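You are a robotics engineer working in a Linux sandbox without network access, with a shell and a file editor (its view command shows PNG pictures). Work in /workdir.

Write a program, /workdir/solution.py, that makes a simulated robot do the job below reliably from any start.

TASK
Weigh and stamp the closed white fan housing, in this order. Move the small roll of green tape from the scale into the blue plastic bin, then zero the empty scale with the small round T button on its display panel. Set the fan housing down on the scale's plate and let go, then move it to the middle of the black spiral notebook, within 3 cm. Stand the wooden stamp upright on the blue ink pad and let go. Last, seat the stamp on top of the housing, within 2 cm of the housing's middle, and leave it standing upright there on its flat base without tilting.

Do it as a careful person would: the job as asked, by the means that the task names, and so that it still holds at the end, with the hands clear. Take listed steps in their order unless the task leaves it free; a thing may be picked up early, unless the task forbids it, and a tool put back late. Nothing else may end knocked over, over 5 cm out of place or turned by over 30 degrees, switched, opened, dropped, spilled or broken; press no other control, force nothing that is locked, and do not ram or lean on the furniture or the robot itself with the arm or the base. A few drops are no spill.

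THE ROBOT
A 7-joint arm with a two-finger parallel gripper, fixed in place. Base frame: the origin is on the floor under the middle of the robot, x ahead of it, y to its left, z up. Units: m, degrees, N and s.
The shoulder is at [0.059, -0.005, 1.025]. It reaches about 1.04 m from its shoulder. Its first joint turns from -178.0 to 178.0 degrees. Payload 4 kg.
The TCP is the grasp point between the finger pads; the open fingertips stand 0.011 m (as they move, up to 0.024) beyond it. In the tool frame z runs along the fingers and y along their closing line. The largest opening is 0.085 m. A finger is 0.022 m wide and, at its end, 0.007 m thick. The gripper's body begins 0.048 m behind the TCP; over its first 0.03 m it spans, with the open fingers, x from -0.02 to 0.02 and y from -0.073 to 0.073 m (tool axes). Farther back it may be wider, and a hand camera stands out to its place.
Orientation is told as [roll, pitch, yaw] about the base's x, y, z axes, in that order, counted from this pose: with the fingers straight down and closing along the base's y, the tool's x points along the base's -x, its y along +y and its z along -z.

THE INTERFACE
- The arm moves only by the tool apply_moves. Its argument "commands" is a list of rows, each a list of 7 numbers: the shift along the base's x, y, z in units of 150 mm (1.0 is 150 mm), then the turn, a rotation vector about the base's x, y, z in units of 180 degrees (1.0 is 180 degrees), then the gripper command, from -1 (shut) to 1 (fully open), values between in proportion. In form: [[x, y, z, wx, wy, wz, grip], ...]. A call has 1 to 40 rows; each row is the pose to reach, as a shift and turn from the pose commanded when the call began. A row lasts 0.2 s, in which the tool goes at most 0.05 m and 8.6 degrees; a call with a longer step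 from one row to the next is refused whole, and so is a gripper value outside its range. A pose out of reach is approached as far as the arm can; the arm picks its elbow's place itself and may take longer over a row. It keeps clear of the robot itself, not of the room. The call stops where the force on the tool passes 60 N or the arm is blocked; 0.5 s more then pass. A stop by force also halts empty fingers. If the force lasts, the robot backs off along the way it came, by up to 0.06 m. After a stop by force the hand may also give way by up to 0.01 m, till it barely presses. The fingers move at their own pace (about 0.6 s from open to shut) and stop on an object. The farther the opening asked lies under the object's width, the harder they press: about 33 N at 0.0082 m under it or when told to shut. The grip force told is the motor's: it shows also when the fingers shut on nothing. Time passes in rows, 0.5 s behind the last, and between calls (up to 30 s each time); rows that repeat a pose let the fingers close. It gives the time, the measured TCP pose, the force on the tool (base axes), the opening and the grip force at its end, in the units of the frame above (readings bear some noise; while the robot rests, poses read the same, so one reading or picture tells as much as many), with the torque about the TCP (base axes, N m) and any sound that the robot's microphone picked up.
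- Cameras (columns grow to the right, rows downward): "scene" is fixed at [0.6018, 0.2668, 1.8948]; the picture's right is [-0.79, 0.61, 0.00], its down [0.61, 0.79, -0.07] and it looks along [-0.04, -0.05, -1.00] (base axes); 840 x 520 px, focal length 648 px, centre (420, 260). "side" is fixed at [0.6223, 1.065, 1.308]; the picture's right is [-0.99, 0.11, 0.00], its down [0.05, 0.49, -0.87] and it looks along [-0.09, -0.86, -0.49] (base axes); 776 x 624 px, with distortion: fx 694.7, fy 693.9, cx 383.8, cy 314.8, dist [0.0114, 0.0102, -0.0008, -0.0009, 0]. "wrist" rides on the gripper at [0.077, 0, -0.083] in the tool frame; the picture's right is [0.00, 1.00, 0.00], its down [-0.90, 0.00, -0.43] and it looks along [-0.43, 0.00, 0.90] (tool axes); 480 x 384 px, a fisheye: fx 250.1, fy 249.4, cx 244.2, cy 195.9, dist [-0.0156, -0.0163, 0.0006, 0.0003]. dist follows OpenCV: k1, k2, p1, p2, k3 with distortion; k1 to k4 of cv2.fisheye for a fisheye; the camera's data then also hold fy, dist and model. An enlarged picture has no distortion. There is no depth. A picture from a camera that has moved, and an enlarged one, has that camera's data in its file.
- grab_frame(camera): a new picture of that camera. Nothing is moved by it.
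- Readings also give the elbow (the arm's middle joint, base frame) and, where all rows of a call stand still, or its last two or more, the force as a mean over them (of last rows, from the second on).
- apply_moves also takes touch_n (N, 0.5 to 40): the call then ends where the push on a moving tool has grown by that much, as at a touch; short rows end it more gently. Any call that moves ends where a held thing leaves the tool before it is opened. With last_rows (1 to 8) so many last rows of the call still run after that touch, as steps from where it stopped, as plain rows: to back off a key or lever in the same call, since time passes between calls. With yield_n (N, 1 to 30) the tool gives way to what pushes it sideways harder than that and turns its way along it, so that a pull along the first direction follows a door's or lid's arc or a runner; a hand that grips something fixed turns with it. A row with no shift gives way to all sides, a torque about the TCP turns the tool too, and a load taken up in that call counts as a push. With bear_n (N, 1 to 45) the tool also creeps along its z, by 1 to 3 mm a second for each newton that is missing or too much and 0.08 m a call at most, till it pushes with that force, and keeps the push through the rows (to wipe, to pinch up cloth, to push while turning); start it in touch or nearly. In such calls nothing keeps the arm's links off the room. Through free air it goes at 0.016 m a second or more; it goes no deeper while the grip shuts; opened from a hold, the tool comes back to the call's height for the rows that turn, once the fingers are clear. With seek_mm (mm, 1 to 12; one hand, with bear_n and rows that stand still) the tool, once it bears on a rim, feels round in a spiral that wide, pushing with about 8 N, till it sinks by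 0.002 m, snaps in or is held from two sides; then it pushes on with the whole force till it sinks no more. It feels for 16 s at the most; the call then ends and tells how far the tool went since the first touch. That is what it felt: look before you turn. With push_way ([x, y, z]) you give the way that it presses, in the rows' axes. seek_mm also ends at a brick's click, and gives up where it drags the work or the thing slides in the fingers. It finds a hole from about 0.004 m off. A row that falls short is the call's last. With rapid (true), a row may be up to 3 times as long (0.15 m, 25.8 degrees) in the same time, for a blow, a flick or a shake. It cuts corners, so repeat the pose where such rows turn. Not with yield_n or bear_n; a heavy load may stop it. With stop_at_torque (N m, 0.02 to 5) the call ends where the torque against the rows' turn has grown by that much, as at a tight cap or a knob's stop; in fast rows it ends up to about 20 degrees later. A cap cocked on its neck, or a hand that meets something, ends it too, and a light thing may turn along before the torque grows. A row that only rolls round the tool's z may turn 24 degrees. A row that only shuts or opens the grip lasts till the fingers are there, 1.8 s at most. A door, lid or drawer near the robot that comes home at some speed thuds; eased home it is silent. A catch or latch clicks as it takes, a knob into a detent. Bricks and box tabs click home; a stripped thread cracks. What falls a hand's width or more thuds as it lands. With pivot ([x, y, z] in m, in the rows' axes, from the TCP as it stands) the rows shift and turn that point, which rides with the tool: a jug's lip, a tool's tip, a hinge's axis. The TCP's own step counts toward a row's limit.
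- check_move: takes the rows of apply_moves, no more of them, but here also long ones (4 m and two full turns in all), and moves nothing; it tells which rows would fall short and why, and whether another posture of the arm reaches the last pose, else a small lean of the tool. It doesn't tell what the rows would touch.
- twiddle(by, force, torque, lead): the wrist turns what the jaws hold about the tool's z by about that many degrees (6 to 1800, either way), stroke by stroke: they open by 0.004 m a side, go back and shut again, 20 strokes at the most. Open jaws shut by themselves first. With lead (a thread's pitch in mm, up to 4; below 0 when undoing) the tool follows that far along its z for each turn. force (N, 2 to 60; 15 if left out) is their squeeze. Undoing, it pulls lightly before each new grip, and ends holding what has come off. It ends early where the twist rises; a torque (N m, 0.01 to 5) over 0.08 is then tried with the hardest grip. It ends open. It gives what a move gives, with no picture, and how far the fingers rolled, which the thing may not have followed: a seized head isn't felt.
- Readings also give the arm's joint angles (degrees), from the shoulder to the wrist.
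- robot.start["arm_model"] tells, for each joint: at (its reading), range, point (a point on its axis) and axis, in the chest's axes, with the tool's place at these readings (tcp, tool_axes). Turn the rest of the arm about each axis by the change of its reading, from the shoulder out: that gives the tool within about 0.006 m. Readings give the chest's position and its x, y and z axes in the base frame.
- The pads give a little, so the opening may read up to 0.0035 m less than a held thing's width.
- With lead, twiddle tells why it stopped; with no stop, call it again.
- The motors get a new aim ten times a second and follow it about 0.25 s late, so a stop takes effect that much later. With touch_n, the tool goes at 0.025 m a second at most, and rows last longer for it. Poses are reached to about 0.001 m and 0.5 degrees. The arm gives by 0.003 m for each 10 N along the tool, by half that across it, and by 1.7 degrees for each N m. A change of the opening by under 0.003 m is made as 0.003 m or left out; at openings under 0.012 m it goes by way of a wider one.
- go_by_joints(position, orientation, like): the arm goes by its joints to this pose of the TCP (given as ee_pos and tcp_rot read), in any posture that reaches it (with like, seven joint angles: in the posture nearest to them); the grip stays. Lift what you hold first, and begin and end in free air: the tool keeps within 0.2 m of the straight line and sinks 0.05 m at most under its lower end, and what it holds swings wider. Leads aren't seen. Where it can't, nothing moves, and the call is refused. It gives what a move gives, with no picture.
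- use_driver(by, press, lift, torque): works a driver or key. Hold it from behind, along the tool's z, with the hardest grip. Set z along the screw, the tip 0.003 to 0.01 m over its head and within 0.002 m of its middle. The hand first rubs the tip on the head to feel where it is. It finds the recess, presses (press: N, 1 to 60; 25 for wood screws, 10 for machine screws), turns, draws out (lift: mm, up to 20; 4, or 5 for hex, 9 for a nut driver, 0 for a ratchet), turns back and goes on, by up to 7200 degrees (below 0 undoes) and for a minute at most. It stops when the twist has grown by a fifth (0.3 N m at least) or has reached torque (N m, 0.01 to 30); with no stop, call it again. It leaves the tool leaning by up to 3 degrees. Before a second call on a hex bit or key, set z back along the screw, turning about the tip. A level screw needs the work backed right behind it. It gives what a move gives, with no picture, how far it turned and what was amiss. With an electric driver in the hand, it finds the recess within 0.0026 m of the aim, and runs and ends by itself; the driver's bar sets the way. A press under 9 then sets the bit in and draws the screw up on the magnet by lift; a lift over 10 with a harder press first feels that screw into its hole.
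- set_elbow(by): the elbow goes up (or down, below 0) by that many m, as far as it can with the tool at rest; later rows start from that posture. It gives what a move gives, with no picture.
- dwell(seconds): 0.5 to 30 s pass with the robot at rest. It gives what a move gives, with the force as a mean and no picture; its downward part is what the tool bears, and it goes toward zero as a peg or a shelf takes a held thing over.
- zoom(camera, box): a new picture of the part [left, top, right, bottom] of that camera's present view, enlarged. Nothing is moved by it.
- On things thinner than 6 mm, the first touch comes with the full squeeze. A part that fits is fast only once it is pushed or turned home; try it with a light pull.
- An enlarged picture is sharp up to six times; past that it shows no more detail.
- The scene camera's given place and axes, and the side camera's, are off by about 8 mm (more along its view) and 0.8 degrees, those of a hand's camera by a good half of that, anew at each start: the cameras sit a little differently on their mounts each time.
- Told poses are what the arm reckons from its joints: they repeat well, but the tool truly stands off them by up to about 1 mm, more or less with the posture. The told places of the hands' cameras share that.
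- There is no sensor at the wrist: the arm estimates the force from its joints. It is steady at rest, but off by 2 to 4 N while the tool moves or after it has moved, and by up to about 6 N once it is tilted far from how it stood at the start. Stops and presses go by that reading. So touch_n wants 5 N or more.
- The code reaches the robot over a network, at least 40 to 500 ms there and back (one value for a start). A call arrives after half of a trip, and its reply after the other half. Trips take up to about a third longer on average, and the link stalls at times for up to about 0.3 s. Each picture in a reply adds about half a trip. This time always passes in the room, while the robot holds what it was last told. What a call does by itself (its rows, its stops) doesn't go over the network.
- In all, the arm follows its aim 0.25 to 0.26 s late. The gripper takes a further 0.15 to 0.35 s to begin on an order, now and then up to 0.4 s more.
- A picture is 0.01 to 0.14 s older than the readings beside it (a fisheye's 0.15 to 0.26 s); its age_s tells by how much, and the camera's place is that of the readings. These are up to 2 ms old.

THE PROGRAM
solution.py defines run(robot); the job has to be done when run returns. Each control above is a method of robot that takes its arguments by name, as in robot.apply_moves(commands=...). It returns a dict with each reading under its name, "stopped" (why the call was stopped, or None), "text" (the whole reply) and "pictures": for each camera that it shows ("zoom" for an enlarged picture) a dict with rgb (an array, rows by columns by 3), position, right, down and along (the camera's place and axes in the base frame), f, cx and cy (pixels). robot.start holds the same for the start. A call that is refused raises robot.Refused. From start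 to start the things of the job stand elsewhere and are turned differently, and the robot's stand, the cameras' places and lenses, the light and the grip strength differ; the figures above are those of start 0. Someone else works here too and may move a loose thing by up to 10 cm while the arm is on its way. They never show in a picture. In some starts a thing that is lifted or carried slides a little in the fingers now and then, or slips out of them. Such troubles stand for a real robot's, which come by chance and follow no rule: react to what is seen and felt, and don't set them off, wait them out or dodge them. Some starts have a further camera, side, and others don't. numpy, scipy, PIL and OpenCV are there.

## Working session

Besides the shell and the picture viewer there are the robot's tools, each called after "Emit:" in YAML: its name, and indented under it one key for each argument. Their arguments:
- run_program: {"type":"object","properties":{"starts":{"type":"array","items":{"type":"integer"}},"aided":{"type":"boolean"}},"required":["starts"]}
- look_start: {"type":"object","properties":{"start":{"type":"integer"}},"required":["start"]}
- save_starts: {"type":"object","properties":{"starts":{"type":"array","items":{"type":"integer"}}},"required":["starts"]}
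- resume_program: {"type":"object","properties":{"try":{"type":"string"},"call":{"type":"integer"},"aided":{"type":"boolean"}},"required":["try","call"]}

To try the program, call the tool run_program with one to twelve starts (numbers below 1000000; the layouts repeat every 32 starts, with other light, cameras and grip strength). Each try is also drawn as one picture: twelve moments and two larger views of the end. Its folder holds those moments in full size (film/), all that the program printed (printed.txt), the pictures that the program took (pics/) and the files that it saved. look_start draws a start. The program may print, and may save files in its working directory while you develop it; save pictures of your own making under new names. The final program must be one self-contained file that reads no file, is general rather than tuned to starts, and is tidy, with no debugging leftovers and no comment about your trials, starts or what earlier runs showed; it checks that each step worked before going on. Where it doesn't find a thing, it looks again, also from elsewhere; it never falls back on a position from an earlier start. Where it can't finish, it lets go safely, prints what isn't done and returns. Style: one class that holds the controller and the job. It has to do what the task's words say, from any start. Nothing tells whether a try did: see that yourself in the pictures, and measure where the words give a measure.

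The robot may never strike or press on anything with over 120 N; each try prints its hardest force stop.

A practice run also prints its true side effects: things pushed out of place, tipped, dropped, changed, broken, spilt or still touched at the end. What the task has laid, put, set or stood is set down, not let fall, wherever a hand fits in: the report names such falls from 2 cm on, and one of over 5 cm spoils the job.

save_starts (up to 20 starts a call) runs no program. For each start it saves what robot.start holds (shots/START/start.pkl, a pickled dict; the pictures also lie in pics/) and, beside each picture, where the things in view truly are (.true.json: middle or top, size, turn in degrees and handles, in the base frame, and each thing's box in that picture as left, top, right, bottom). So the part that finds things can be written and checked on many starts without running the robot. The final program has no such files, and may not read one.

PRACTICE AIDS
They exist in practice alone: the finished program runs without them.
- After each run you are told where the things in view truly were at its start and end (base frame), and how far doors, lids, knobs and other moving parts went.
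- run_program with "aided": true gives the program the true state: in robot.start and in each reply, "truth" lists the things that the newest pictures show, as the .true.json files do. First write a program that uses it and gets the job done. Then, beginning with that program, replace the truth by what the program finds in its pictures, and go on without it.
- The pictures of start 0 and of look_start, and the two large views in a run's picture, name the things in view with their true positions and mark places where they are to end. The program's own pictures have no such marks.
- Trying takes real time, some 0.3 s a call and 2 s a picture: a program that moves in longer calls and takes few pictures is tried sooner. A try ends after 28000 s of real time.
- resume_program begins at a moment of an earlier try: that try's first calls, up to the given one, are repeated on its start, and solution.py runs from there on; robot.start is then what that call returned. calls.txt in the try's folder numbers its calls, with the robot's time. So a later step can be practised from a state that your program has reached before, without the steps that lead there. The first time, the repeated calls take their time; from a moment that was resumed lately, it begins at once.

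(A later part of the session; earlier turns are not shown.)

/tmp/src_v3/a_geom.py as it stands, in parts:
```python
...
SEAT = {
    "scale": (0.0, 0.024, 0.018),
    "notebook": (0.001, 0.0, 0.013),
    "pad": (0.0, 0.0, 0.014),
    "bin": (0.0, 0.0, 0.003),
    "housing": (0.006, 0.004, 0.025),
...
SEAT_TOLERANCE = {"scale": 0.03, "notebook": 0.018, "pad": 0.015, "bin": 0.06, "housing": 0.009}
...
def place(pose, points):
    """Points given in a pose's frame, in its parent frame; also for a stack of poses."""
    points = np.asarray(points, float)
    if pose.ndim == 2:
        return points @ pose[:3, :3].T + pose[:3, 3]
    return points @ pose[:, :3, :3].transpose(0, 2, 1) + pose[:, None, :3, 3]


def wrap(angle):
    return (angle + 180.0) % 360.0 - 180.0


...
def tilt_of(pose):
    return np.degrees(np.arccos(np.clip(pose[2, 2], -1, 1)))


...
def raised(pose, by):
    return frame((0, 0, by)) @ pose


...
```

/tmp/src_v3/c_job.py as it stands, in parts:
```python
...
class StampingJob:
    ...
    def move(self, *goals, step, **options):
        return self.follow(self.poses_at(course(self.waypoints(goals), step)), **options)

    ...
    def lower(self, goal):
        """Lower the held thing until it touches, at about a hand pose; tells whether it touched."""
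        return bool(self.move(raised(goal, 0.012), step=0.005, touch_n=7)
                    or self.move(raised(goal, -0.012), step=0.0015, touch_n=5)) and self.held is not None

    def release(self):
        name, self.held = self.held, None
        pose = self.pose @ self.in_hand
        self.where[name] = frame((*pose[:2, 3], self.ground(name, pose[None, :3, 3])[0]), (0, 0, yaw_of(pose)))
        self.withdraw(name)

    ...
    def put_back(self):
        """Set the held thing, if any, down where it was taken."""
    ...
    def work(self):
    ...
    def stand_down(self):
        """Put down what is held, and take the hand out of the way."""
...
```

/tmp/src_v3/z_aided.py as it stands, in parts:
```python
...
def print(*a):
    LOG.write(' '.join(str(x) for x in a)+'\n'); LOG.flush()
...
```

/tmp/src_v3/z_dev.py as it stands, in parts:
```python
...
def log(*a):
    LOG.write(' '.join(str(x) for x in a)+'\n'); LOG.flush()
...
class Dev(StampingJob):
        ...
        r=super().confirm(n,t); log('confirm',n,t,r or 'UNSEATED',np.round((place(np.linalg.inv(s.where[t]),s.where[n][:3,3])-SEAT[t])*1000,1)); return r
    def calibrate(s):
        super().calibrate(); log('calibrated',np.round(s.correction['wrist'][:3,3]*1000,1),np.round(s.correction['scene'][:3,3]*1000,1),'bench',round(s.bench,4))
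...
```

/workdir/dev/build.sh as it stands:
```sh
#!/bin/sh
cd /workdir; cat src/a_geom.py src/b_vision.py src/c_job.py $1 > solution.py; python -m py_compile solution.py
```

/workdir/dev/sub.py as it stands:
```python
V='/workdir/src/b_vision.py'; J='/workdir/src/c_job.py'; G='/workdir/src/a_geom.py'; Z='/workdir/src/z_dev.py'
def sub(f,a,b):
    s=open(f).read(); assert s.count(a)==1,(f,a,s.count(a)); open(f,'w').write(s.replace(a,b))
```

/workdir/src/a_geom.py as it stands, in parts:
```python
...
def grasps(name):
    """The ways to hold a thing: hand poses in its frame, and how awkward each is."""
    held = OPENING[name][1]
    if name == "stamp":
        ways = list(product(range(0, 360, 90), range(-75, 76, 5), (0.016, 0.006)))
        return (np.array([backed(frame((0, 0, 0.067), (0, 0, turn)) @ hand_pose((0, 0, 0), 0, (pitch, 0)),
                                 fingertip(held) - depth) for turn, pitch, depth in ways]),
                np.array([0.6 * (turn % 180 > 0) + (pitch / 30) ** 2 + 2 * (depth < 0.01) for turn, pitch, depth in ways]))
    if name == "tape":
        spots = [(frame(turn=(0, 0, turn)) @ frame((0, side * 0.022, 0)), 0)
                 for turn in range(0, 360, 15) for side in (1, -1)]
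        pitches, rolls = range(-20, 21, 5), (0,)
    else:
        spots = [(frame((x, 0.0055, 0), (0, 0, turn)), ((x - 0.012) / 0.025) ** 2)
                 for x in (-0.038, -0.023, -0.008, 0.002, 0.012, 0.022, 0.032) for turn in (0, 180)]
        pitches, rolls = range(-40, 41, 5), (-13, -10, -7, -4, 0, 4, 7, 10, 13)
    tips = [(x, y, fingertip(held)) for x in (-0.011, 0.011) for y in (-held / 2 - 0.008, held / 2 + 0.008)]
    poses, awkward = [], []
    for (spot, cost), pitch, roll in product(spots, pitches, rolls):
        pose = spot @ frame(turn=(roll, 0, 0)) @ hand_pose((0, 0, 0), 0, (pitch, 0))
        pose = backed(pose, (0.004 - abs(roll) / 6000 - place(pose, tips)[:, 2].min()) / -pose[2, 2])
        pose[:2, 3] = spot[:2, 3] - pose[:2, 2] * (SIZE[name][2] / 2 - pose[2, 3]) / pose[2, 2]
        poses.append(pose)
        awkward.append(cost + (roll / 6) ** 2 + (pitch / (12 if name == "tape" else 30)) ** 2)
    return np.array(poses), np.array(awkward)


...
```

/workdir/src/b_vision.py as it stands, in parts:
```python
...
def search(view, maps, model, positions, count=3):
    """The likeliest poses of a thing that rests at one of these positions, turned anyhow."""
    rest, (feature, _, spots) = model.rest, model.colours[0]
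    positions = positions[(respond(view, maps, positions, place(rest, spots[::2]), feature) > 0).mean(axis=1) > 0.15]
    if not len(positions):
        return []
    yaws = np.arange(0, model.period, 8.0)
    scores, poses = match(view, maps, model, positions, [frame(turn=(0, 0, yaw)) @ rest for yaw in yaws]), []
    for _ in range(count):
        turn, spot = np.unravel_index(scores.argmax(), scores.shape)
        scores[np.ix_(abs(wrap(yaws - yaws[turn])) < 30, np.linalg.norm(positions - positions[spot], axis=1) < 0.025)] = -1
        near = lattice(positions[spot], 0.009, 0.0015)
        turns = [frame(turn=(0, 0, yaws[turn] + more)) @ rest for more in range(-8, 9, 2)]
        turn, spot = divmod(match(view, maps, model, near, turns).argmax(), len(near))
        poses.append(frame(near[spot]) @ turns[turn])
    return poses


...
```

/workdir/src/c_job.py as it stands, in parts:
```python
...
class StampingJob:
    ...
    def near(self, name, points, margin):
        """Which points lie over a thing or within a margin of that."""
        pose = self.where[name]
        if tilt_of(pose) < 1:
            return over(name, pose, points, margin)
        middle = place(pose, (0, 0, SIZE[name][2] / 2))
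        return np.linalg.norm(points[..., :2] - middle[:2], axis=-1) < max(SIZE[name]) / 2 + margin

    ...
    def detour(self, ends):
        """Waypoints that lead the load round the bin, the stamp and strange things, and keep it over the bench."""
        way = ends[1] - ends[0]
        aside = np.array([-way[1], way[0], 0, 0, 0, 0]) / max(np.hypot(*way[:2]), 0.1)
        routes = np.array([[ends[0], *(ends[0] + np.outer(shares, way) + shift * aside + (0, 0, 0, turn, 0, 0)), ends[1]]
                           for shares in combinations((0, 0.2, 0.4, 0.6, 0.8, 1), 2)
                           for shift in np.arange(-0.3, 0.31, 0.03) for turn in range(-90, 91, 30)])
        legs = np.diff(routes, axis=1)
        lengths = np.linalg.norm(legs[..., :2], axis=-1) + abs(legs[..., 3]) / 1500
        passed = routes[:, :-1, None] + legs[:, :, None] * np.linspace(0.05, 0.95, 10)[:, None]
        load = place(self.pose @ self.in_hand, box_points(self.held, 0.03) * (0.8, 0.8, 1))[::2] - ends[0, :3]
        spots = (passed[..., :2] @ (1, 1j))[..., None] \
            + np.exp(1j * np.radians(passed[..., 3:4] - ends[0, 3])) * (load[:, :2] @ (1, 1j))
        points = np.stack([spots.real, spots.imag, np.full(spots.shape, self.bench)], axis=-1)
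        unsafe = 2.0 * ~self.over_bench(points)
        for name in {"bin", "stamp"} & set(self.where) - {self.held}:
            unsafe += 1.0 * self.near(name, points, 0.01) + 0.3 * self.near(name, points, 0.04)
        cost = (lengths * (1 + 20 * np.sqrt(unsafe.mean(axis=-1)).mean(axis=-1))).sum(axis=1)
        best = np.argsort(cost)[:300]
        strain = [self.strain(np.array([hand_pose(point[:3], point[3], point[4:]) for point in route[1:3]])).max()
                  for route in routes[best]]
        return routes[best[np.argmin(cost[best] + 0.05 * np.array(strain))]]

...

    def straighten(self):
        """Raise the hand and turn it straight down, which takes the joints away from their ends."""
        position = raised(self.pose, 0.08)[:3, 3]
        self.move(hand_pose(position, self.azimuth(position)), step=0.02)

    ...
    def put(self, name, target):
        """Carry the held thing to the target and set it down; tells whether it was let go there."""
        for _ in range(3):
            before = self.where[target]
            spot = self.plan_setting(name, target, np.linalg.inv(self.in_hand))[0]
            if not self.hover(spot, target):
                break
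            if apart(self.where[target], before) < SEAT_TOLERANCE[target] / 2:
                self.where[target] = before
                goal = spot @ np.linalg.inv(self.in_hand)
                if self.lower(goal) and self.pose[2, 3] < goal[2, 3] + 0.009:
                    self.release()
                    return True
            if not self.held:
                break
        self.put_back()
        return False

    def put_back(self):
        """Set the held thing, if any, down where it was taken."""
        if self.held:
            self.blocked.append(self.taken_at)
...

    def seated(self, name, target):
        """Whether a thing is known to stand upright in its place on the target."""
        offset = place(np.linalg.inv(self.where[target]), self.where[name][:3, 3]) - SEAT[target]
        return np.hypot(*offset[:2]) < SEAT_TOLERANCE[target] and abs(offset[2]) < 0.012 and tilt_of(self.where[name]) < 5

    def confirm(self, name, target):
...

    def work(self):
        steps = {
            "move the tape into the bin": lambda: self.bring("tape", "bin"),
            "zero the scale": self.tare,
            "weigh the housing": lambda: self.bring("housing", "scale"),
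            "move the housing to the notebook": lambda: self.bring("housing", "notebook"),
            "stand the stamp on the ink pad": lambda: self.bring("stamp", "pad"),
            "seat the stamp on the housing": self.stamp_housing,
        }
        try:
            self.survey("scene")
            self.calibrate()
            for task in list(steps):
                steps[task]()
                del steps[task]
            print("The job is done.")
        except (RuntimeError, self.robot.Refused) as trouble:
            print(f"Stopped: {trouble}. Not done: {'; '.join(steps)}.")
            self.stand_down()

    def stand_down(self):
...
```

```bash
cd /workdir && python - <<'E'
exec(open('dev/sub.py').read())
sub(G,'''                np.array([0.6 * (turn % 180 > 0) + (pitch / 30) ** 2 + 2 * (depth < 0.01) for turn, pitch, depth in ways]))''',
'''                np.array([0.6 * (turn % 180 > 0) + (pitch / 30) ** 2 + 2 * (depth < 0.01)
                          for turn, pitch, depth in ways]))''')
sub(V,'''        scores[np.ix_(abs(wrap(yaws - yaws[turn])) < 30, np.linalg.norm(positions - positions[spot], axis=1) < 0.025)] = -1
''','''        distances = np.linalg.norm(positions - positions[spot], axis=1)
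        scores[np.ix_(abs(wrap(yaws - yaws[turn])) < 30, distances < 0.025)] = -1
''')
sub(J,'''        routes = np.array([[ends[0], *(ends[0] + np.outer(shares, way) + shift * aside + (0, 0, 0, turn, 0, 0)), ends[1]]
                           for shares in combinations((0, 0.2, 0.4, 0.6, 0.8, 1), 2)
                           for shift in np.arange(-0.3, 0.31, 0.03) for turn in range(-90, 91, 30)])
''','''        changes = [shift * aside + (0, 0, 0, turn, 0, 0)
                   for shift in np.arange(-0.3, 0.31, 0.03) for turn in range(-90, 91, 30)]
        routes = np.array([[ends[0], *(ends[0] + np.outer(shares, way) + change), ends[1]]
                           for shares in combinations((0, 0.2, 0.4, 0.6, 0.8, 1), 2) for change in changes])
''')
sub(J,'''        offset = place(np.linalg.inv(self.where[target]), self.where[name][:3, 3]) - SEAT[target]
        return np.hypot(*offset[:2]) < SEAT_TOLERANCE[target] and abs(offset[2]) < 0.012 and tilt_of(self.where[name]) < 5
''','''        pose = self.where[name]
        offset = place(np.linalg.inv(self.where[target]), pose[:3, 3]) - SEAT[target]
        return np.hypot(*offset[:2]) < SEAT_TOLERANCE[target] and abs(offset[2]) < 0.012 and tilt_of(pose) < 5
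''')
sub(J,'''    def seated(self, name, target):''','''    def put_down(self):
        """Set the held thing, if any, down on whatever is under it."""
        if self.held and self.lower(raised(self.pose, self.bench - (self.pose @ self.in_hand)[2, 3])):
            self.release()

    def seated(self, name, target):''')
sub(J,'''    def straighten(self):''','''    def rise(self):
        """Take the hand up, clear of everything on the bench."""
        self.move(raised(self.pose, max(self.bench + 0.2 - self.pose[2, 3], 0)), step=0.02)

    def straighten(self):''')
sub(J,'''        except (RuntimeError, self.robot.Refused) as trouble:
            print(f"Stopped: {trouble}. Not done: {'; '.join(steps)}.")
            self.stand_down()
''','''        except Exception as trouble:
            print(f"Stopped: {trouble}. Not done: {'; '.join(steps)}.")
            self.stand_down()
''')
sub(J,'''        try:
            self.put_back()
            self.move(raised(self.pose, max(self.bench + 0.2 - self.pose[2, 3], 0)), step=0.02)
        except (RuntimeError, self.robot.Refused) as trouble:
            print(f"The hand could not be cleared: {trouble}.")
''','''        for step in (self.put_back, self.put_down, self.rise):
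            try:
                step()
            except (RuntimeError, self.robot.Refused) as trouble:
                print(f"While standing down: {trouble}.")
''')
sub(J,'''    def work(self):
        steps = {''','''    def work(self):
        """Do the steps in their order; if one cannot be done, tell what is left and stand down."""
        steps = {''')
sub(Z,'''    def calibrate(s):''','''    def stand_down(s):
        log('CRASH standing down',traceback.format_exc()); super().stand_down()
    def calibrate(s):''')
E
dev/build.sh src/z_dev.py; awk 'length>120{print FILENAME": "FNR": "length}' src/[abc]_*.py
```

```text
(no output)
```

Emit:
run_program:
  starts: [128,129,130,131,132,133,134,135,136,137,138,139]
  aided: true

```text
start 128: the program ran to its end; ended at 251 s after 139 calls; force stops 0; side effects: none; picture: runs/021_start128/film.png
truly, at the start (base frame, m): insulating tape middle [0.798, 0.0, 0.787], turned -90.0 degrees; parts bin middle [0.701, 0.193, 0.793], turned 96.0 degrees; bench scale tare button middle [0.694, -0.055, 0.779], slid to -0.0 (shut 0.0, open 0.002); closed fan housing middle [0.693, 0.421, 0.773], turned -90.0 degrees; bench scale pan top [0.798, 0.0, 0.778], turned -90.0 degrees; log book middle [0.456, 0.521, 0.766], turned 179.0 degrees; rubber stamp middle [0.459, 0.186, 0.798], turned -90.0 degrees; ink pad top [0.528, 0.003, 0.774], turned -76.0 degrees; ink pad middle [0.563, 0.012, 0.768], turned -76.0 degrees
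truly, at the end (base frame, m): insulating tape middle [0.718, 0.195, 0.773], turned -59.0 degrees; parts bin middle [0.701, 0.193, 0.793], turned 96.0 degrees; bench scale tare button middle [0.694, -0.055, 0.779], slid to -0.0 (shut 0.0, open 0.002); closed fan housing middle [0.693, 0.421, 0.773], turned -90.0 degrees; bench scale pan top [0.798, 0.0, 0.778], turned -90.0 degrees; log book middle [0.456, 0.521, 0.766], turned 179.0 degrees; rubber stamp middle [0.459, 0.186, 0.798], turned -90.0 degrees; ink pad top [0.528, 0.003, 0.774], turned -76.0 degrees; fan wheel middle [0.699, 0.352, 0.772], turned to 0.0 degrees (shut 0.0, open 360.0); bench scale middle [0.78, 0.0, 0.769], turned -90.0 degrees; ink pad middle [0.563, 0.012, 0.768], turned -76.0 degrees; main switch middle [1.017, 0.155, 0.871], turned to 0.0 degrees (shut 0.0, open 90.0); cell tester plug middle [1.035, 0.33, 0.905], turned -90.0 degrees; run button middle [0.921, 0.451, 0.785], slid to -0.0 (shut 0.0, open 0.004); bench lamp switch rocker middle [1.033, 0.33, 1.003], turned to 7.0 degrees (shut -7.0, open 7.0); speed dial middle [1.016, 0.058, 0.875], turned to 0.0 degrees (shut -50.0, open 50.0)
truly, parts that move: bench scale tare button slides from 0 (shut) to 2 (open) mm: -0 at the start, -0 to 2 on the way, -0 at the end; packing carton left flap turns from 0 (shut) to 130 (open) degrees: 100 at the start, 100 to 100 on the way, 100 at the end; reset button slides from 0 (shut) to 4 (open) mm: -0 at the start, -0 to -0 on the way, -0 at the end; speed dial turns from -50 (shut) to 50 (open) degrees: 0 at the start, 0 to 0 on the way, 0 at the end; emergency stop slides from 0 (shut) to 5 (open) mm: 0 at the start, 0 to 0 on the way, 0 at the end; stop button slides from 0 (shut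) to 4 (open) mm: -0 at the start, -0 to -0 on the way, -0 at the end; start button slides from 0 (shut) to 4 (open) mm: -0 at the start, -0 to -0 on the way, -0 at the end; fan wheel turns from 0 (shut) to 360 (open) degrees: 0 at the start, 0 to 0 on the way, 0 at the end
Stopped: the housing could not be set on the scale. Not done: weigh the housing; move the housing to the notebook; stand the stamp on the ink pad; seat the stamp on the housing.

start 129: the program ran to its end; ended at 300 s after 135 calls; force stops 0; side effects: none; picture: runs/021_start129/film.png
truly, at the start (base frame, m): insulating tape middle [0.748, 0.0, 0.787], turned -90.0 degrees; parts bin middle [0.629, 0.225, 0.793], turned 88.0 degrees; bench scale tare button middle [0.644, -0.055, 0.779], slid to -0.0 (shut 0.0, open 0.002); closed fan housing middle [0.687, 0.407, 0.773], turned -90.0 degrees; bench scale pan top [0.748, 0.0, 0.778], turned -90.0 degrees; log book middle [0.449, 0.497, 0.766], turned -113.0 degrees; rubber stamp middle [0.432, 0.15, 0.798], turned -90.0 degrees; ink pad top [0.504, -0.034, 0.774], turned 99.0 degrees; ink pad middle [0.468, -0.039, 0.768], turned 99.0 degrees
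truly, at the end (base frame, m): insulating tape middle [0.646, 0.224, 0.773], turned -25.0 degrees; parts bin middle [0.629, 0.225, 0.793], turned 88.0 degrees; bench scale tare button middle [0.644, -0.055, 0.779], slid to -0.0 (shut 0.0, open 0.002); closed fan housing middle [0.45, 0.496, 0.786], turned 171.0 degrees; bench scale pan top [0.748, 0.0, 0.778], turned -90.0 degrees; log book middle [0.449, 0.497, 0.766], turned -113.0 degrees; rubber stamp middle [0.444, 0.495, 0.837], turned 172.0 degrees; ink pad top [0.504, -0.034, 0.774], turned 99.0 degrees; fan wheel middle [0.38, 0.501, 0.785], turned to 3.7 degrees (shut 0.0, open 360.0); battery lead middle [0.672, 0.612, 0.762]; lot card middle [0.45, 0.75, 0.761], turned -90.0 degrees; green-ringed battery plug middle [0.727, 0.578, 0.762], turned -53.0 degrees; battery lead middle [0.657, 0.703, 0.762]; green-ringed battery middle [0.785, 0.63, 0.769], turned -177.0 degrees; battery lead middle [0.661, 0.799, 0.762]
truly, parts that move: bench scale tare button slides from 0 (shut) to 2 (open) mm: -0 at the start, -0 to 2 on the way, -0 at the end; packing carton left flap turns from 0 (shut) to 130 (open) degrees: 100 at the start, 100 to 100 on the way, 100 at the end; reset button slides from 0 (shut) to 4 (open) mm: -0 at the start, -0 to -0 on the way, -0 at the end; speed dial turns from -50 (shut) to 50 (open) degrees: 0 at the start, 0 to 0 on the way, 0 at the end; emergency stop slides from 0 (shut) to 5 (open) mm: 0 at the start, 0 to 0 on the way, 0 at the end; stop button slides from 0 (shut) to 4 (open) mm: -0 at the start, -0 to -0 on the way, -0 at the end; start button slides from 0 (shut) to 4 (open) mm: -0 at the start, -0 to -0 on the way, -0 at the end; fan wheel turns from 0 (shut)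 to 360 (open) degrees: 0 at the start, 0 to 3.7 on the way, 3.7 at the end
The job is done.

start 130: the program ran to its end; ended at 303 s after 142 calls; force stops 0; side effects: none; picture: runs/021_start130/film.png
truly, at the start (base frame, m): insulating tape middle [0.529, 0.458, 0.787], turned -45.0 degrees; parts bin middle [0.405, 0.646, 0.793], turned 61.0 degrees; bench scale tare button middle [0.494, 0.346, 0.779], slid to -0.0 (shut 0.0, open 0.002); closed fan housing middle [0.142, 0.707, 0.773], turned -45.0 degrees; bench scale pan top [0.529, 0.458, 0.778], turned -45.0 degrees; log book middle [0.012, 0.527, 0.766], turned 36.0 degrees; rubber stamp middle [0.209, 0.428, 0.798], turned -45.0 degrees; ink pad top [0.255, 0.213, 0.774], turned -38.0 degrees
truly, at the end (base frame, m): insulating tape middle [0.397, 0.651, 0.773], turned -27.0 degrees; parts bin middle [0.405, 0.646, 0.793], turned 60.0 degrees; bench scale tare button middle [0.494, 0.346, 0.779], slid to -0.0 (shut 0.0, open 0.002); closed fan housing middle [0.016, 0.529, 0.786], turned -54.0 degrees; bench scale pan top [0.529, 0.458, 0.778], turned -45.0 degrees; log book middle [0.012, 0.527, 0.766], turned 36.0 degrees; rubber stamp middle [0.023, 0.528, 0.837], turned -53.0 degrees; ink pad top [0.255, 0.213, 0.774], turned -38.0 degrees; fan wheel middle [0.062, 0.477, 0.785], turned to -1.1 degrees (shut 0.0, open 360.0); battery lead middle [0.043, 0.837, 0.762]; lot card middle [-0.212, 0.778, 0.761], turned -45.0 degrees; ink pad middle [0.277, 0.242, 0.768], turned -38.0 degrees; green-ringed battery plug middle [0.105, 0.852, 0.762], turned -8.0 degrees; white-ringed battery plug middle [-0.002, 0.889, 0.762], turned 65.0 degrees; battery lead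 middle [-0.032, 0.891, 0.762]
truly, parts that move: bench scale tare button slides from 0 (shut) to 2 (open) mm: -0 at the start, -0 to 2 on the way, -0 at the end; packing carton left flap turns from 0 (shut) to 130 (open) degrees: 100 at the start, 100 to 100 on the way, 100 at the end; emergency stop slides from 0 (shut) to 5 (open) mm: 0 at the start, 0 to 0 on the way, 0 at the end; reset button slides from 0 (shut) to 4 (open) mm: -0 at the start, -0 to -0 on the way, -0 at the end; speed dial turns from -50 (shut) to 50 (open) degrees: 0 at the start, 0 to 0 on the way, 0 at the end; stop button slides from 0 (shut) to 4 (open) mm: -0 at the start, -0 to -0 on the way, -0 at the end; start button slides from 0 (shut) to 4 (open) mm: -0 at the start, -0 to -0 on the way, -0 at the end; main switch turns from 0 (shut) to 90 (open) degrees: 0 at the start, 0 to 0 on the way, 0 at the end
The housing slipped out of the fingers.
The job is done.

start 131: the program ran to its end; ended at 267 s after 159 calls; force stops 0; side effects: none; picture: runs/021_start131/film.png
truly, at the start (base frame, m): insulating tape middle [0.748, 0.0, 0.787], turned -90.0 degrees; parts bin middle [0.564, 0.222, 0.793], turned -1.0 degrees; bench scale tare button middle [0.644, -0.055, 0.779], slid to -0.0 (shut 0.0, open 0.002); closed fan housing middle [0.534, 0.666, 0.773], turned -90.0 degrees; bench scale pan top [0.748, 0.0, 0.778], turned -90.0 degrees; log book middle [0.404, 0.421, 0.766], turned 2.0 degrees; rubber stamp middle [0.669, 0.345, 0.798], turned -90.0 degrees; ink pad top [0.4, -0.107, 0.774], turned 11.0 degrees; ink pad middle [0.393, -0.071, 0.768], turned 11.0 degrees
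truly, at the end (base frame, m): insulating tape middle [0.564, 0.204, 0.773], turned -96.0 degrees; parts bin middle [0.564, 0.222, 0.793], turned -1.0 degrees; bench scale tare button middle [0.644, -0.055, 0.779], slid to -0.0 (shut 0.0, open 0.002); closed fan housing middle [0.534, 0.666, 0.773], turned -90.0 degrees; bench scale pan top [0.748, 0.0, 0.778], turned -90.0 degrees; log book middle [0.404, 0.421, 0.766], turned 2.0 degrees; rubber stamp middle [0.669, 0.345, 0.798], turned -90.0 degrees; ink pad top [0.4, -0.107, 0.774], turned 11.0 degrees; run button middle [0.871, 0.451, 0.785], slid to -0.0 (shut 0.0, open 0.004); fan wheel middle [0.54, 0.597, 0.772], turned to -0.0 degrees (shut 0.0, open 360.0); green-ringed battery plug middle [0.727, 0.578, 0.762], turned -53.0 degrees; bench scale middle [0.73, 0.0, 0.769], turned -90.0 degrees; battery lead middle [0.672, 0.612, 0.762]; cell tester plug middle [0.985, 0.33, 0.905], turned -90.0 degrees; bench lamp switch rocker middle [0.983, 0.33, 1.003], turned to 7.0 degrees (shut -7.0, open 7.0); mode dial middle [0.866, 0.516, 0.785], turned to -60.0 degrees (shut -60.0, open 60.0)
truly, parts that move: bench scale tare button slides from 0 (shut) to 2 (open) mm: -0 at the start, -0 to 2 on the way, -0 at the end; reset button slides from 0 (shut) to 4 (open) mm: -0 at the start, -0 to -0 on the way, -0 at the end; speed dial turns from -50 (shut) to 50 (open) degrees: 0 at the start, 0 to 0 on the way, 0 at the end; packing carton left flap turns from 0 (shut) to 130 (open) degrees: 100 at the start, 100 to 100 on the way, 100 at the end; emergency stop slides from 0 (shut) to 5 (open) mm: 0 at the start, 0 to 0 on the way, 0 at the end; stop button slides from 0 (shut) to 4 (open) mm: -0 at the start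, -0 to -0 on the way, -0 at the end; start button slides from 0 (shut) to 4 (open) mm: -0 at the start, -0 to -0 on the way, -0 at the end; main switch turns from 0 (shut) to 90 (open) degrees: 0 at the start, 0 to 0 on the way, 0 at the end
Stopped: the housing could not be set on the scale. Not done: weigh the housing; move the housing to the notebook; stand the stamp on the ink pad; seat the stamp on the housing.

start 132: the program ran to its end; ended at 305 s after 122 calls; force stops 0; side effects: none; picture: runs/021_start132/film.png
truly, at the start (base frame, m): insulating tape middle [0.698, 0.0, 0.787], turned -90.0 degrees; parts bin middle [0.68, 0.261, 0.793], turned 166.0 degrees; bench scale tare button middle [0.594, -0.055, 0.779], slid to -0.0 (shut 0.0, open 0.002); closed fan housing middle [0.721, 0.477, 0.773], turned -90.0 degrees; bench scale pan top [0.698, 0.0, 0.778], turned -90.0 degrees; log book middle [0.386, 0.454, 0.766], turned 68.0 degrees; rubber stamp middle [0.536, 0.096, 0.798], turned -90.0 degrees; ink pad top [0.385, 0.098, 0.774], turned 172.0 degrees; ink pad middle [0.38, 0.062, 0.768], turned 172.0 degrees; bench scale middle [0.68, 0.0, 0.769], turned -90.0 degrees
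truly, at the end (base frame, m): insulating tape middle [0.684, 0.278, 0.773], turned -97.0 degrees; parts bin middle [0.68, 0.261, 0.793], turned 166.0 degrees; bench scale tare button middle [0.594, -0.055, 0.779], slid to -0.0 (shut 0.0, open 0.002); closed fan housing middle [0.388, 0.457, 0.786], turned 173.0 degrees; bench scale pan top [0.698, 0.0, 0.778], turned -90.0 degrees; log book middle [0.386, 0.454, 0.766], turned 68.0 degrees; rubber stamp middle [0.382, 0.453, 0.837], turned 173.0 degrees; ink pad top [0.385, 0.098, 0.774], turned 172.0 degrees; fan wheel middle [0.318, 0.46, 0.785], turned to 0.3 degrees (shut 0.0, open 360.0); battery lead middle [0.622, 0.612, 0.762]; lot card middle [0.4, 0.75, 0.761], turned -90.0 degrees; ink pad middle [0.38, 0.062, 0.768], turned 172.0 degrees; battery lead middle [0.607, 0.702, 0.762]; green-ringed battery middle [0.735, 0.63, 0.769], turned -177.0 degrees
truly, parts that move: bench scale tare button slides from 0 (shut) to 2 (open) mm: -0 at the start, -0 to 2 on the way, -0 at the end; reset button slides from 0 (shut) to 4 (open) mm: -0 at the start, -0 to -0 on the way, -0 at the end; packing carton left flap turns from 0 (shut) to 130 (open) degrees: 100 at the start, 100 to 100 on the way, 100 at the end; speed dial turns from -50 (shut) to 50 (open) degrees: 0 at the start, 0 to 0 on the way, 0 at the end; emergency stop slides from 0 (shut) to 5 (open) mm: 0 at the start, 0 to 0 on the way, 0 at the end; stop button slides from 0 (shut) to 4 (open) mm: -0 at the start, -0 to -0 on the way, -0 at the end; start button slides from 0 (shut) to 4 (open) mm: -0 at the start, -0 to -0 on the way, -0 at the end; main switch turns from 0 (shut) to 90 (open) degrees: 0 at the start, 0 to 0 on the way, 0 at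 the end
The job is done.

start 133: the program ran to its end; ended at 299 s after 126 calls; force stops 0; side effects: none; picture: runs/021_start133/film.png
truly, at the start (base frame, m): insulating tape middle [0.698, 0.0, 0.787], turned -90.0 degrees; parts bin middle [0.595, 0.3, 0.793], turned -56.0 degrees; bench scale tare button middle [0.594, -0.055, 0.779], slid to -0.0 (shut 0.0, open 0.002); closed fan housing middle [0.431, 0.327, 0.773], turned -90.0 degrees; bench scale pan top [0.698, 0.0, 0.778], turned -90.0 degrees; log book middle [0.398, 0.544, 0.766], turned 75.0 degrees; rubber stamp middle [0.324, 0.147, 0.798], turned -90.0 degrees; ink pad top [0.468, -0.046, 0.774], turned 6.0 degrees; fan wheel middle [0.437, 0.258, 0.772], turned to -0.0 degrees (shut 0.0, open 360.0)
truly, at the end (base frame, m): insulating tape middle [0.604, 0.305, 0.773], turned -112.0 degrees; parts bin middle [0.595, 0.3, 0.793], turned -56.0 degrees; bench scale tare button middle [0.594, -0.055, 0.779], slid to -0.0 (shut 0.0, open 0.002); closed fan housing middle [0.398, 0.548, 0.786], turned -180.0 degrees; bench scale pan top [0.698, 0.0, 0.778], turned -90.0 degrees; log book middle [0.398, 0.544, 0.766], turned 75.0 degrees; rubber stamp middle [0.392, 0.545, 0.837], turned 180.0 degrees; ink pad top [0.468, -0.046, 0.774], turned 6.0 degrees; fan wheel middle [0.328, 0.542, 0.785], turned to 1.2 degrees (shut 0.0, open 360.0); lot card middle [0.4, 0.75, 0.761], turned -90.0 degrees; battery lead middle [0.622, 0.612, 0.762]; battery lead middle [0.607, 0.703, 0.762]; white-ringed battery plug middle [0.627, 0.68, 0.762], turned 20.0 degrees; green-ringed battery plug middle [0.677, 0.578, 0.762], turned -53.0 degrees; battery lead middle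 [0.611, 0.799, 0.762]; green-ringed battery middle [0.735, 0.63, 0.769], turned -177.0 degrees
truly, parts that move: bench scale tare button slides from 0 (shut) to 2 (open) mm: -0 at the start, -0 to 2 on the way, -0 at the end; fan wheel turns from 0 (shut) to 360 (open) degrees: -0 at the start, -0 to 1.2 on the way, 1.2 at the end; speed dial turns from -50 (shut) to 50 (open) degrees: 0 at the start, 0 to 0 on the way, 0 at the end; reset button slides from 0 (shut) to 4 (open) mm: -0 at the start, -0 to -0 on the way, -0 at the end; main switch turns from 0 (shut) to 90 (open) degrees: 0 at the start, 0 to 0 on the way, 0 at the end; emergency stop slides from 0 (shut) to 5 (open) mm: 0 at the start, 0 to 0 on the way, 0 at the end; stop button slides from 0 (shut) to 4 (open) mm: -0 at the start, -0 to -0 on the way, -0 at the end; packing carton left flap turns from 0 (shut) to 130 (open) degrees: 100 at the start, 100 to 100 on the way, 100 at the end
The job is done.

start 134: the program ran to its end; ended at 320 s after 147 calls; force stops 0; side effects: none; picture: runs/021_start134/film.png
truly, at the start (base frame, m): insulating tape middle [0.748, 0.0, 0.787], turned -90.0 degrees; parts bin middle [0.812, 0.197, 0.793], turned -1.0 degrees; bench scale tare button middle [0.644, -0.055, 0.779], slid to -0.0 (shut 0.0, open 0.002); closed fan housing middle [0.629, 0.405, 0.773], turned -90.0 degrees; bench scale pan top [0.748, 0.0, 0.778], turned -90.0 degrees; log book middle [0.431, 0.584, 0.766], turned 99.0 degrees; rubber stamp middle [0.419, 0.153, 0.798], turned -90.0 degrees; ink pad top [0.475, -0.095, 0.774], turned 40.0 degrees; fan wheel middle [0.634, 0.336, 0.772], turned to 0.0 degrees (shut 0.0, open 360.0)
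truly, at the end (base frame, m): insulating tape middle [0.801, 0.205, 0.773], turned -110.0 degrees; parts bin middle [0.812, 0.197, 0.793], turned -1.0 degrees; bench scale tare button middle [0.644, -0.055, 0.779], slid to -0.0 (shut 0.0, open 0.002); closed fan housing middle [0.431, 0.585, 0.786], turned -171.0 degrees; bench scale pan top [0.748, 0.0, 0.778], turned -90.0 degrees; log book middle [0.431, 0.584, 0.766], turned 99.0 degrees; rubber stamp middle [0.426, 0.581, 0.837], turned -170.0 degrees; ink pad top [0.475, -0.095, 0.774], turned 40.0 degrees; fan wheel middle [0.364, 0.569, 0.785], turned to 4.0 degrees (shut 0.0, open 360.0); lot card middle [0.45, 0.75, 0.761], turned -90.0 degrees; battery lead middle [0.672, 0.612, 0.762]; battery lead middle [0.657, 0.702, 0.762]; white-ringed battery plug middle [0.677, 0.68, 0.762], turned 20.0 degrees; green-ringed battery plug middle [0.727, 0.578, 0.762], turned -53.0 degrees; battery lead middle [0.661, 0.799, 0.762]; green-ringed battery middle [0.785, 0.63, 0.769], turned -177.0 degrees
truly, parts that move: bench scale tare button slides from 0 (shut) to 2 (open) mm: -0 at the start, -0 to 2 on the way, -0 at the end; fan wheel turns from 0 (shut) to 360 (open) degrees: 0 at the start, 0 to 4.1 on the way, 4 at the end; speed dial turns from -50 (shut) to 50 (open) degrees: 0 at the start, 0 to 0 on the way, 0 at the end; reset button slides from 0 (shut) to 4 (open) mm: -0 at the start, -0 to -0 on the way, -0 at the end; emergency stop slides from 0 (shut) to 5 (open) mm: 0 at the start, 0 to 0 on the way, 0 at the end; stop button slides from 0 (shut) to 4 (open) mm: -0 at the start, -0 to -0 on the way, -0 at the end; packing carton left flap turns from 0 (shut) to 130 (open) degrees: 100 at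 the start, 100 to 100 on the way, 100 at the end; main switch turns from 0 (shut) to 90 (open) degrees: 0 at the start, 0 to 0 on the way, 0 at the end
The housing slipped out of the fingers.
The job is done.

start 135: the program ran to its end; ended at 342 s after 160 calls; force stops 0; side effects: none; picture: runs/021_start135/film.png
truly, at the start (base frame, m): insulating tape middle [0.529, 0.458, 0.787], turned -45.0 degrees; parts bin middle [0.373, 0.69, 0.793], turned 43.0 degrees; bench scale tare button middle [0.494, 0.346, 0.779], slid to -0.0 (shut 0.0, open 0.002); closed fan housing middle [0.163, 0.68, 0.773], turned -45.0 degrees; bench scale pan top [0.529, 0.458, 0.778], turned -45.0 degrees; log book middle [0.011, 0.527, 0.766], turned -119.0 degrees; rubber stamp middle [0.32, 0.465, 0.798], turned -45.0 degrees; ink pad top [0.339, 0.229, 0.774], turned 167.0 degrees; fan wheel middle [0.216, 0.634, 0.772], turned to 0.0 degrees (shut 0.0, open 360.0); ink pad middle [0.331, 0.194, 0.768], turned 167.0 degrees
truly, at the end (base frame, m): insulating tape middle [0.367, 0.695, 0.773], turned -97.0 degrees; parts bin middle [0.373, 0.69, 0.793], turned 43.0 degrees; bench scale tare button middle [0.494, 0.346, 0.779], slid to -0.0 (shut 0.0, open 0.002); closed fan housing middle [0.01, 0.527, 0.786], turned -29.0 degrees; bench scale pan top [0.529, 0.458, 0.778], turned -45.0 degrees; log book middle [0.011, 0.527, 0.766], turned -119.0 degrees; rubber stamp middle [0.018, 0.527, 0.837], turned 151.0 degrees; ink pad top [0.339, 0.229, 0.774], turned 167.0 degrees; fan wheel middle [0.074, 0.497, 0.785], turned to -4.2 degrees (shut 0.0, open 360.0); battery lead middle [0.043, 0.837, 0.762]; lot card middle [-0.212, 0.778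, 0.761], turned -45.0 degrees; battery lead middle [-0.032, 0.891, 0.762]
truly, parts that move: bench scale tare button slides from 0 (shut) to 2 (open) mm: -0 at the start, -0 to 2 on the way, -0 at the end; fan wheel turns from 0 (shut) to 360 (open) degrees: 0 at the start, -4.2 to 0 on the way, -4.2 at the end; packing carton left flap turns from 0 (shut) to 130 (open) degrees: 100 at the start, 100 to 100 on the way, 100 at the end; speed dial turns from -50 (shut) to 50 (open) degrees: 0 at the start, 0 to 0 on the way, 0 at the end; emergency stop slides from 0 (shut) to 5 (open) mm: 0 at the start, 0 to 0 on the way, 0 at the end; reset button slides from 0 (shut) to 4 (open) mm: -0 at the start, -0 to -0 on the way, -0 at the end; stop button slides from 0 (shut) to 4 (open) mm: -0 at the start, -0 to -0 on the way, -0 at the end; start button slides from 0 (shut) to 4 (open) mm: -0 at the start, -0 to -0 on the way, -0 at the end
The housing slipped out of the fingers.
The stamp slipped out of the fingers.
The job is done.

start 136: the program ran to its end; ended at 308 s after 122 calls; force stops 0; side effects: none; picture: runs/021_start136/film.png
truly, at the start (base frame, m): insulating tape middle [0.698, -0.05, 0.787], turned -90.0 degrees; parts bin middle [0.71, 0.184, 0.793], turned -110.0 degrees; bench scale tare button middle [0.594, -0.105, 0.779], slid to -0.0 (shut 0.0, open 0.002); closed fan housing middle [0.649, 0.388, 0.773], turned -90.0 degrees; bench scale pan top [0.698, -0.05, 0.778], turned -90.0 degrees; log book middle [0.382, 0.476, 0.766], turned -103.0 degrees; rubber stamp middle [0.471, 0.291, 0.798], turned -90.0 degrees; ink pad top [0.331, 0.145, 0.774], turned -58.0 degrees; ink pad middle [0.362, 0.164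, 0.768], turned -58.0 degrees
truly, at the end (base frame, m): insulating tape middle [0.722, 0.178, 0.773], turned -28.0 degrees; parts bin middle [0.71, 0.184, 0.793], turned -110.0 degrees; bench scale tare button middle [0.594, -0.105, 0.779], slid to -0.0 (shut 0.0, open 0.002); closed fan housing middle [0.382, 0.474, 0.786], turned -178.0 degrees; bench scale pan top [0.698, -0.05, 0.778], turned -90.0 degrees; log book middle [0.382, 0.476, 0.766], turned -103.0 degrees; rubber stamp middle [0.375, 0.471, 0.837], turned -178.0 degrees; ink pad top [0.331, 0.145, 0.774], turned -58.0 degrees; fan wheel middle [0.312, 0.467, 0.785], turned to 0.7 degrees (shut 0.0, open 360.0); lot card middle [0.4, 0.7, 0.761], turned -90.0 degrees; battery lead middle [0.622, 0.562, 0.762]; ink pad middle [0.362, 0.164, 0.768], turned -58.0 degrees; battery lead middle [0.607, 0.652, 0.762]; green-ringed battery plug middle [0.677, 0.528, 0.762], turned -53.0 degrees; battery lead middle [0.611, 0.749, 0.762]; green-ringed battery middle [0.735, 0.58, 0.769], turned -177.0 degrees
truly, parts that move: bench scale tare button slides from 0 (shut) to 2 (open) mm: -0 at the start, -0 to 2 on the way, -0 at the end; speed dial turns from -50 (shut) to 50 (open) degrees: 0 at the start, 0 to 0 on the way, 0 at the end; reset button slides from 0 (shut) to 4 (open) mm: -0 at the start, -0 to -0 on the way, -0 at the end; main switch turns from 0 (shut) to 90 (open) degrees: 0 at the start, 0 to 0 on the way, 0 at the end; emergency stop slides from 0 (shut) to 5 (open) mm: 0 at the start, 0 to 0 on the way, 0 at the end; stop button slides from 0 (shut) to 4 (open) mm: -0 at the start, -0 to -0 on the way, -0 at the end; start button slides from 0 (shut) to 4 (open) mm: -0 at the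 start, -0 to -0 on the way, -0 at the end; packing carton left flap turns from 0 (shut) to 130 (open) degrees: 100 at the start, 100 to 100 on the way, 100 at the end
The job is done.

start 137: the program ran to its end; ended at 299 s after 122 calls; force stops 0; side effects: none; picture: runs/021_start137/film.png
truly, at the start (base frame, m): insulating tape middle [0.748, 0.05, 0.787], turned -90.0 degrees; parts bin middle [0.79, 0.308, 0.793], turned 99.0 degrees; bench scale tare button middle [0.644, -0.005, 0.779], slid to -0.0 (shut 0.0, open 0.002); closed fan housing middle [0.615, 0.518, 0.773], turned -90.0 degrees; bench scale pan top [0.748, 0.05, 0.778], turned -90.0 degrees; log book middle [0.438, 0.631, 0.766], turned -92.0 degrees; rubber stamp middle [0.618, 0.201, 0.798], turned -90.0 degrees; ink pad top [0.522, 0.118, 0.774], turned 58.0 degrees; packing carton front flap middle [0.783, -0.28, 0.896], turned to 105.0 degrees (shut 0.0, open 130.0); packing carton left flap middle [0.89, -0.152, 0.893], turned to 100.0 degrees (shut 0.0, open 130.0); ink pad middle [0.491, 0.137, 0.768], turned 58.0 degrees; bench scale middle [0.73, 0.05, 0.769], turned -90.0 degrees
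truly, at the end (base frame, m): insulating tape middle [0.777, 0.315, 0.773], turned 32.0 degrees; parts bin middle [0.79, 0.308, 0.793], turned 99.0 degrees; bench scale tare button middle [0.644, -0.005, 0.779], slid to -0.0 (shut 0.0, open 0.002); closed fan housing middle [0.437, 0.629, 0.786], turned -167.0 degrees; bench scale pan top [0.748, 0.05, 0.778], turned -90.0 degrees; log book middle [0.438, 0.631, 0.766], turned -92.0 degrees; rubber stamp middle [0.432, 0.623, 0.837], turned -167.0 degrees; ink pad top [0.522, 0.118, 0.774], turned 58.0 degrees; fan wheel middle [0.371, 0.608, 0.785], turned to 0.9 degrees (shut 0.0, open 360.0); lot card middle [0.45, 0.8, 0.761], turned -90.0 degrees; battery lead middle [0.672, 0.662, 0.762]; battery lead middle [0.657, 0.752, 0.762]; white-ringed battery plug middle [0.678, 0.73, 0.762], turned 20.0 degrees; green-ringed battery plug middle [0.727, 0.628, 0.762], turned -53.0 degrees; battery lead middle [0.661, 0.849, 0.762]; green-ringed battery middle [0.785, 0.68, 0.769], turned -177.0 degrees
truly, parts that move: bench scale tare button slides from 0 (shut) to 2 (open) mm: -0 at the start, -0 to 2 on the way, -0 at the end; packing carton front flap turns from 0 (shut) to 130 (open) degrees: 105 at the start, 105 to 105 on the way, 105 at the end; packing carton left flap turns from 0 (shut) to 130 (open) degrees: 100 at the start, 100 to 100 on the way, 100 at the end; emergency stop slides from 0 (shut) to 5 (open) mm: 0 at the start, 0 to 0 on the way, 0 at the end; speed dial turns from -50 (shut) to 50 (open) degrees: 0 at the start, 0 to 0 on the way, 0 at the end; stop button slides from 0 (shut) to 4 (open) mm: -0 at the start, -0 to -0 on the way, -0 at the end; start button slides from 0 (shut)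 to 4 (open) mm: -0 at the start, -0 to -0 on the way, -0 at the end; main switch turns from 0 (shut) to 90 (open) degrees: 0 at the start, 0 to 0 on the way, 0 at the end
The job is done.

start 138: the program ran to its end; ended at 289 s after 134 calls; force stops 0; side effects: none; picture: runs/021_start138/film.png
truly, at the start (base frame, m): insulating tape middle [0.698, 0.0, 0.787], turned -90.0 degrees; parts bin middle [0.753, 0.235, 0.793], turned 178.0 degrees; bench scale tare button middle [0.594, -0.055, 0.779], slid to -0.0 (shut 0.0, open 0.002); closed fan housing middle [0.63, 0.474, 0.773], turned -90.0 degrees; bench scale pan top [0.698, 0.0, 0.778], turned -90.0 degrees; log book middle [0.394, 0.446, 0.766], turned -156.0 degrees; rubber stamp middle [0.305, 0.162, 0.798], turned -90.0 degrees; ink pad top [0.472, 0.22, 0.774], turned -91.0 degrees; ink pad middle [0.508, 0.22, 0.768], turned -91.0 degrees
truly, at the end (base frame, m): insulating tape middle [0.753, 0.227, 0.773], turned -92.0 degrees; parts bin middle [0.753, 0.235, 0.793], turned 178.0 degrees; bench scale tare button middle [0.594, -0.055, 0.779], slid to -0.0 (shut 0.0, open 0.002); closed fan housing middle [0.393, 0.445, 0.786], turned -81.0 degrees; bench scale pan top [0.698, 0.0, 0.778], turned -90.0 degrees; log book middle [0.394, 0.446, 0.766], turned -156.0 degrees; rubber stamp middle [0.398, 0.439, 0.837], turned -80.0 degrees; ink pad top [0.472, 0.22, 0.774], turned -91.0 degrees; fan wheel middle [0.409, 0.378, 0.785], turned to -0.1 degrees (shut 0.0, open 360.0); ink pad middle [0.508, 0.22, 0.768], turned -91.0 degrees; battery lead middle [0.622, 0.612, 0.762]; lot card middle [0.4, 0.75, 0.761], turned -90.0 degrees; battery lead middle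 [0.607, 0.702, 0.762]
truly, parts that move: bench scale tare button slides from 0 (shut) to 2 (open) mm: -0 at the start, -0 to 2 on the way, -0 at the end; speed dial turns from -50 (shut) to 50 (open) degrees: 0 at the start, 0 to 0 on the way, 0 at the end; main switch turns from 0 (shut) to 90 (open) degrees: 0 at the start, 0 to 0 on the way, 0 at the end; reset button slides from 0 (shut) to 4 (open) mm: -0 at the start, -0 to -0 on the way, -0 at the end; emergency stop slides from 0 (shut) to 5 (open) mm: 0 at the start, 0 to 0 on the way, 0 at the end; start button slides from 0 (shut) to 4 (open) mm: -0 at the start, -0 to -0 on the way, -0 at the end; stop button slides from 0 (shut) to 4 (open) mm: -0 at the start, -0 to -0 on the way, -0 at the end; packing carton left flap turns from 0 (shut) to 130 (open) degrees: 100 at the start, 100 to 100 on the way, 100 at the end
The job is done.

start 139: the program ran to its end; ended at 262 s after 125 calls; force stops 0; side effects: none; picture: runs/021_start139/film.png
truly, at the start (base frame, m): insulating tape middle [0.529, 0.529, 0.787], turned -45.0 degrees; parts bin middle [0.347, 0.642, 0.793], turned 13.0 degrees; bench scale tare button middle [0.494, 0.417, 0.779], slid to -0.0 (shut 0.0, open 0.002); closed fan housing middle [0.157, 0.781, 0.773], turned -45.0 degrees; bench scale pan top [0.529, 0.529, 0.778], turned -45.0 degrees; log book middle [-0.009, 0.658, 0.766], turned 16.0 degrees; rubber stamp middle [0.164, 0.393, 0.798], turned -45.0 degrees; ink pad top [0.375, 0.245, 0.774], turned 74.0 degrees; ink pad middle [0.34, 0.255, 0.768], turned 74.0 degrees; packing carton front flap middle [0.787, 0.32, 0.896], turned to 105.0 degrees (shut 0.0, open 130.0); bench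 scale middle [0.516, 0.516, 0.769], turned -45.0 degrees
truly, at the end (base frame, m): insulating tape middle [0.345, 0.652, 0.773], turned -15.0 degrees; parts bin middle [0.347, 0.642, 0.793], turned 13.0 degrees; bench scale tare button middle [0.494, 0.417, 0.779], slid to -0.0 (shut 0.0, open 0.002); closed fan housing middle [-0.008, 0.659, 0.786], turned -75.0 degrees; bench scale pan top [0.529, 0.529, 0.778], turned -45.0 degrees; log book middle [-0.009, 0.658, 0.766], turned 16.0 degrees; rubber stamp middle [-0.003, 0.654, 0.837], turned -76.0 degrees; ink pad top [0.375, 0.245, 0.774], turned 74.0 degrees; fan wheel middle [0.015, 0.593, 0.785], turned to 0.5 degrees (shut 0.0, open 360.0); battery lead middle [0.042, 0.908, 0.762]; lot card middle [-0.212, 0.848, 0.761], turned -45.0 degrees; green-ringed battery plug middle [0.105, 0.922, 0.762], turned -8.0 degrees; battery lead middle [-0.033, 0.961, 0.762]; green-ringed battery middle [0.109, 1.001, 0.769], turned -132.0 degrees; battery lead middle [-0.098, 1.032, 0.762]
truly, parts that move: bench scale tare button slides from 0 (shut) to 2 (open) mm: -0 at the start, -0 to 2 on the way, -0 at the end; packing carton front flap turns from 0 (shut) to 130 (open) degrees: 105 at the start, 105 to 105 on the way, 105 at the end; packing carton left flap turns from 0 (shut) to 130 (open) degrees: 100 at the start, 100 to 100 on the way, 100 at the end; reset button slides from 0 (shut) to 4 (open) mm: -0 at the start, -0 to -0 on the way, -0 at the end; emergency stop slides from 0 (shut) to 5 (open) mm: 0 at the start, 0 to 0 on the way, 0 at the end; speed dial turns from -50 (shut) to 50 (open) degrees: 0 at the start, 0 to 0 on the way, 0 at the end; stop button slides from 0 (shut) to 4 (open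) mm: -0 at the start, -0 to -0 on the way, -0 at the end; start button slides from 0 (shut) to 4 (open) mm: -0 at the start, -0 to -0 on the way, -0 at the end
The job is done.
```

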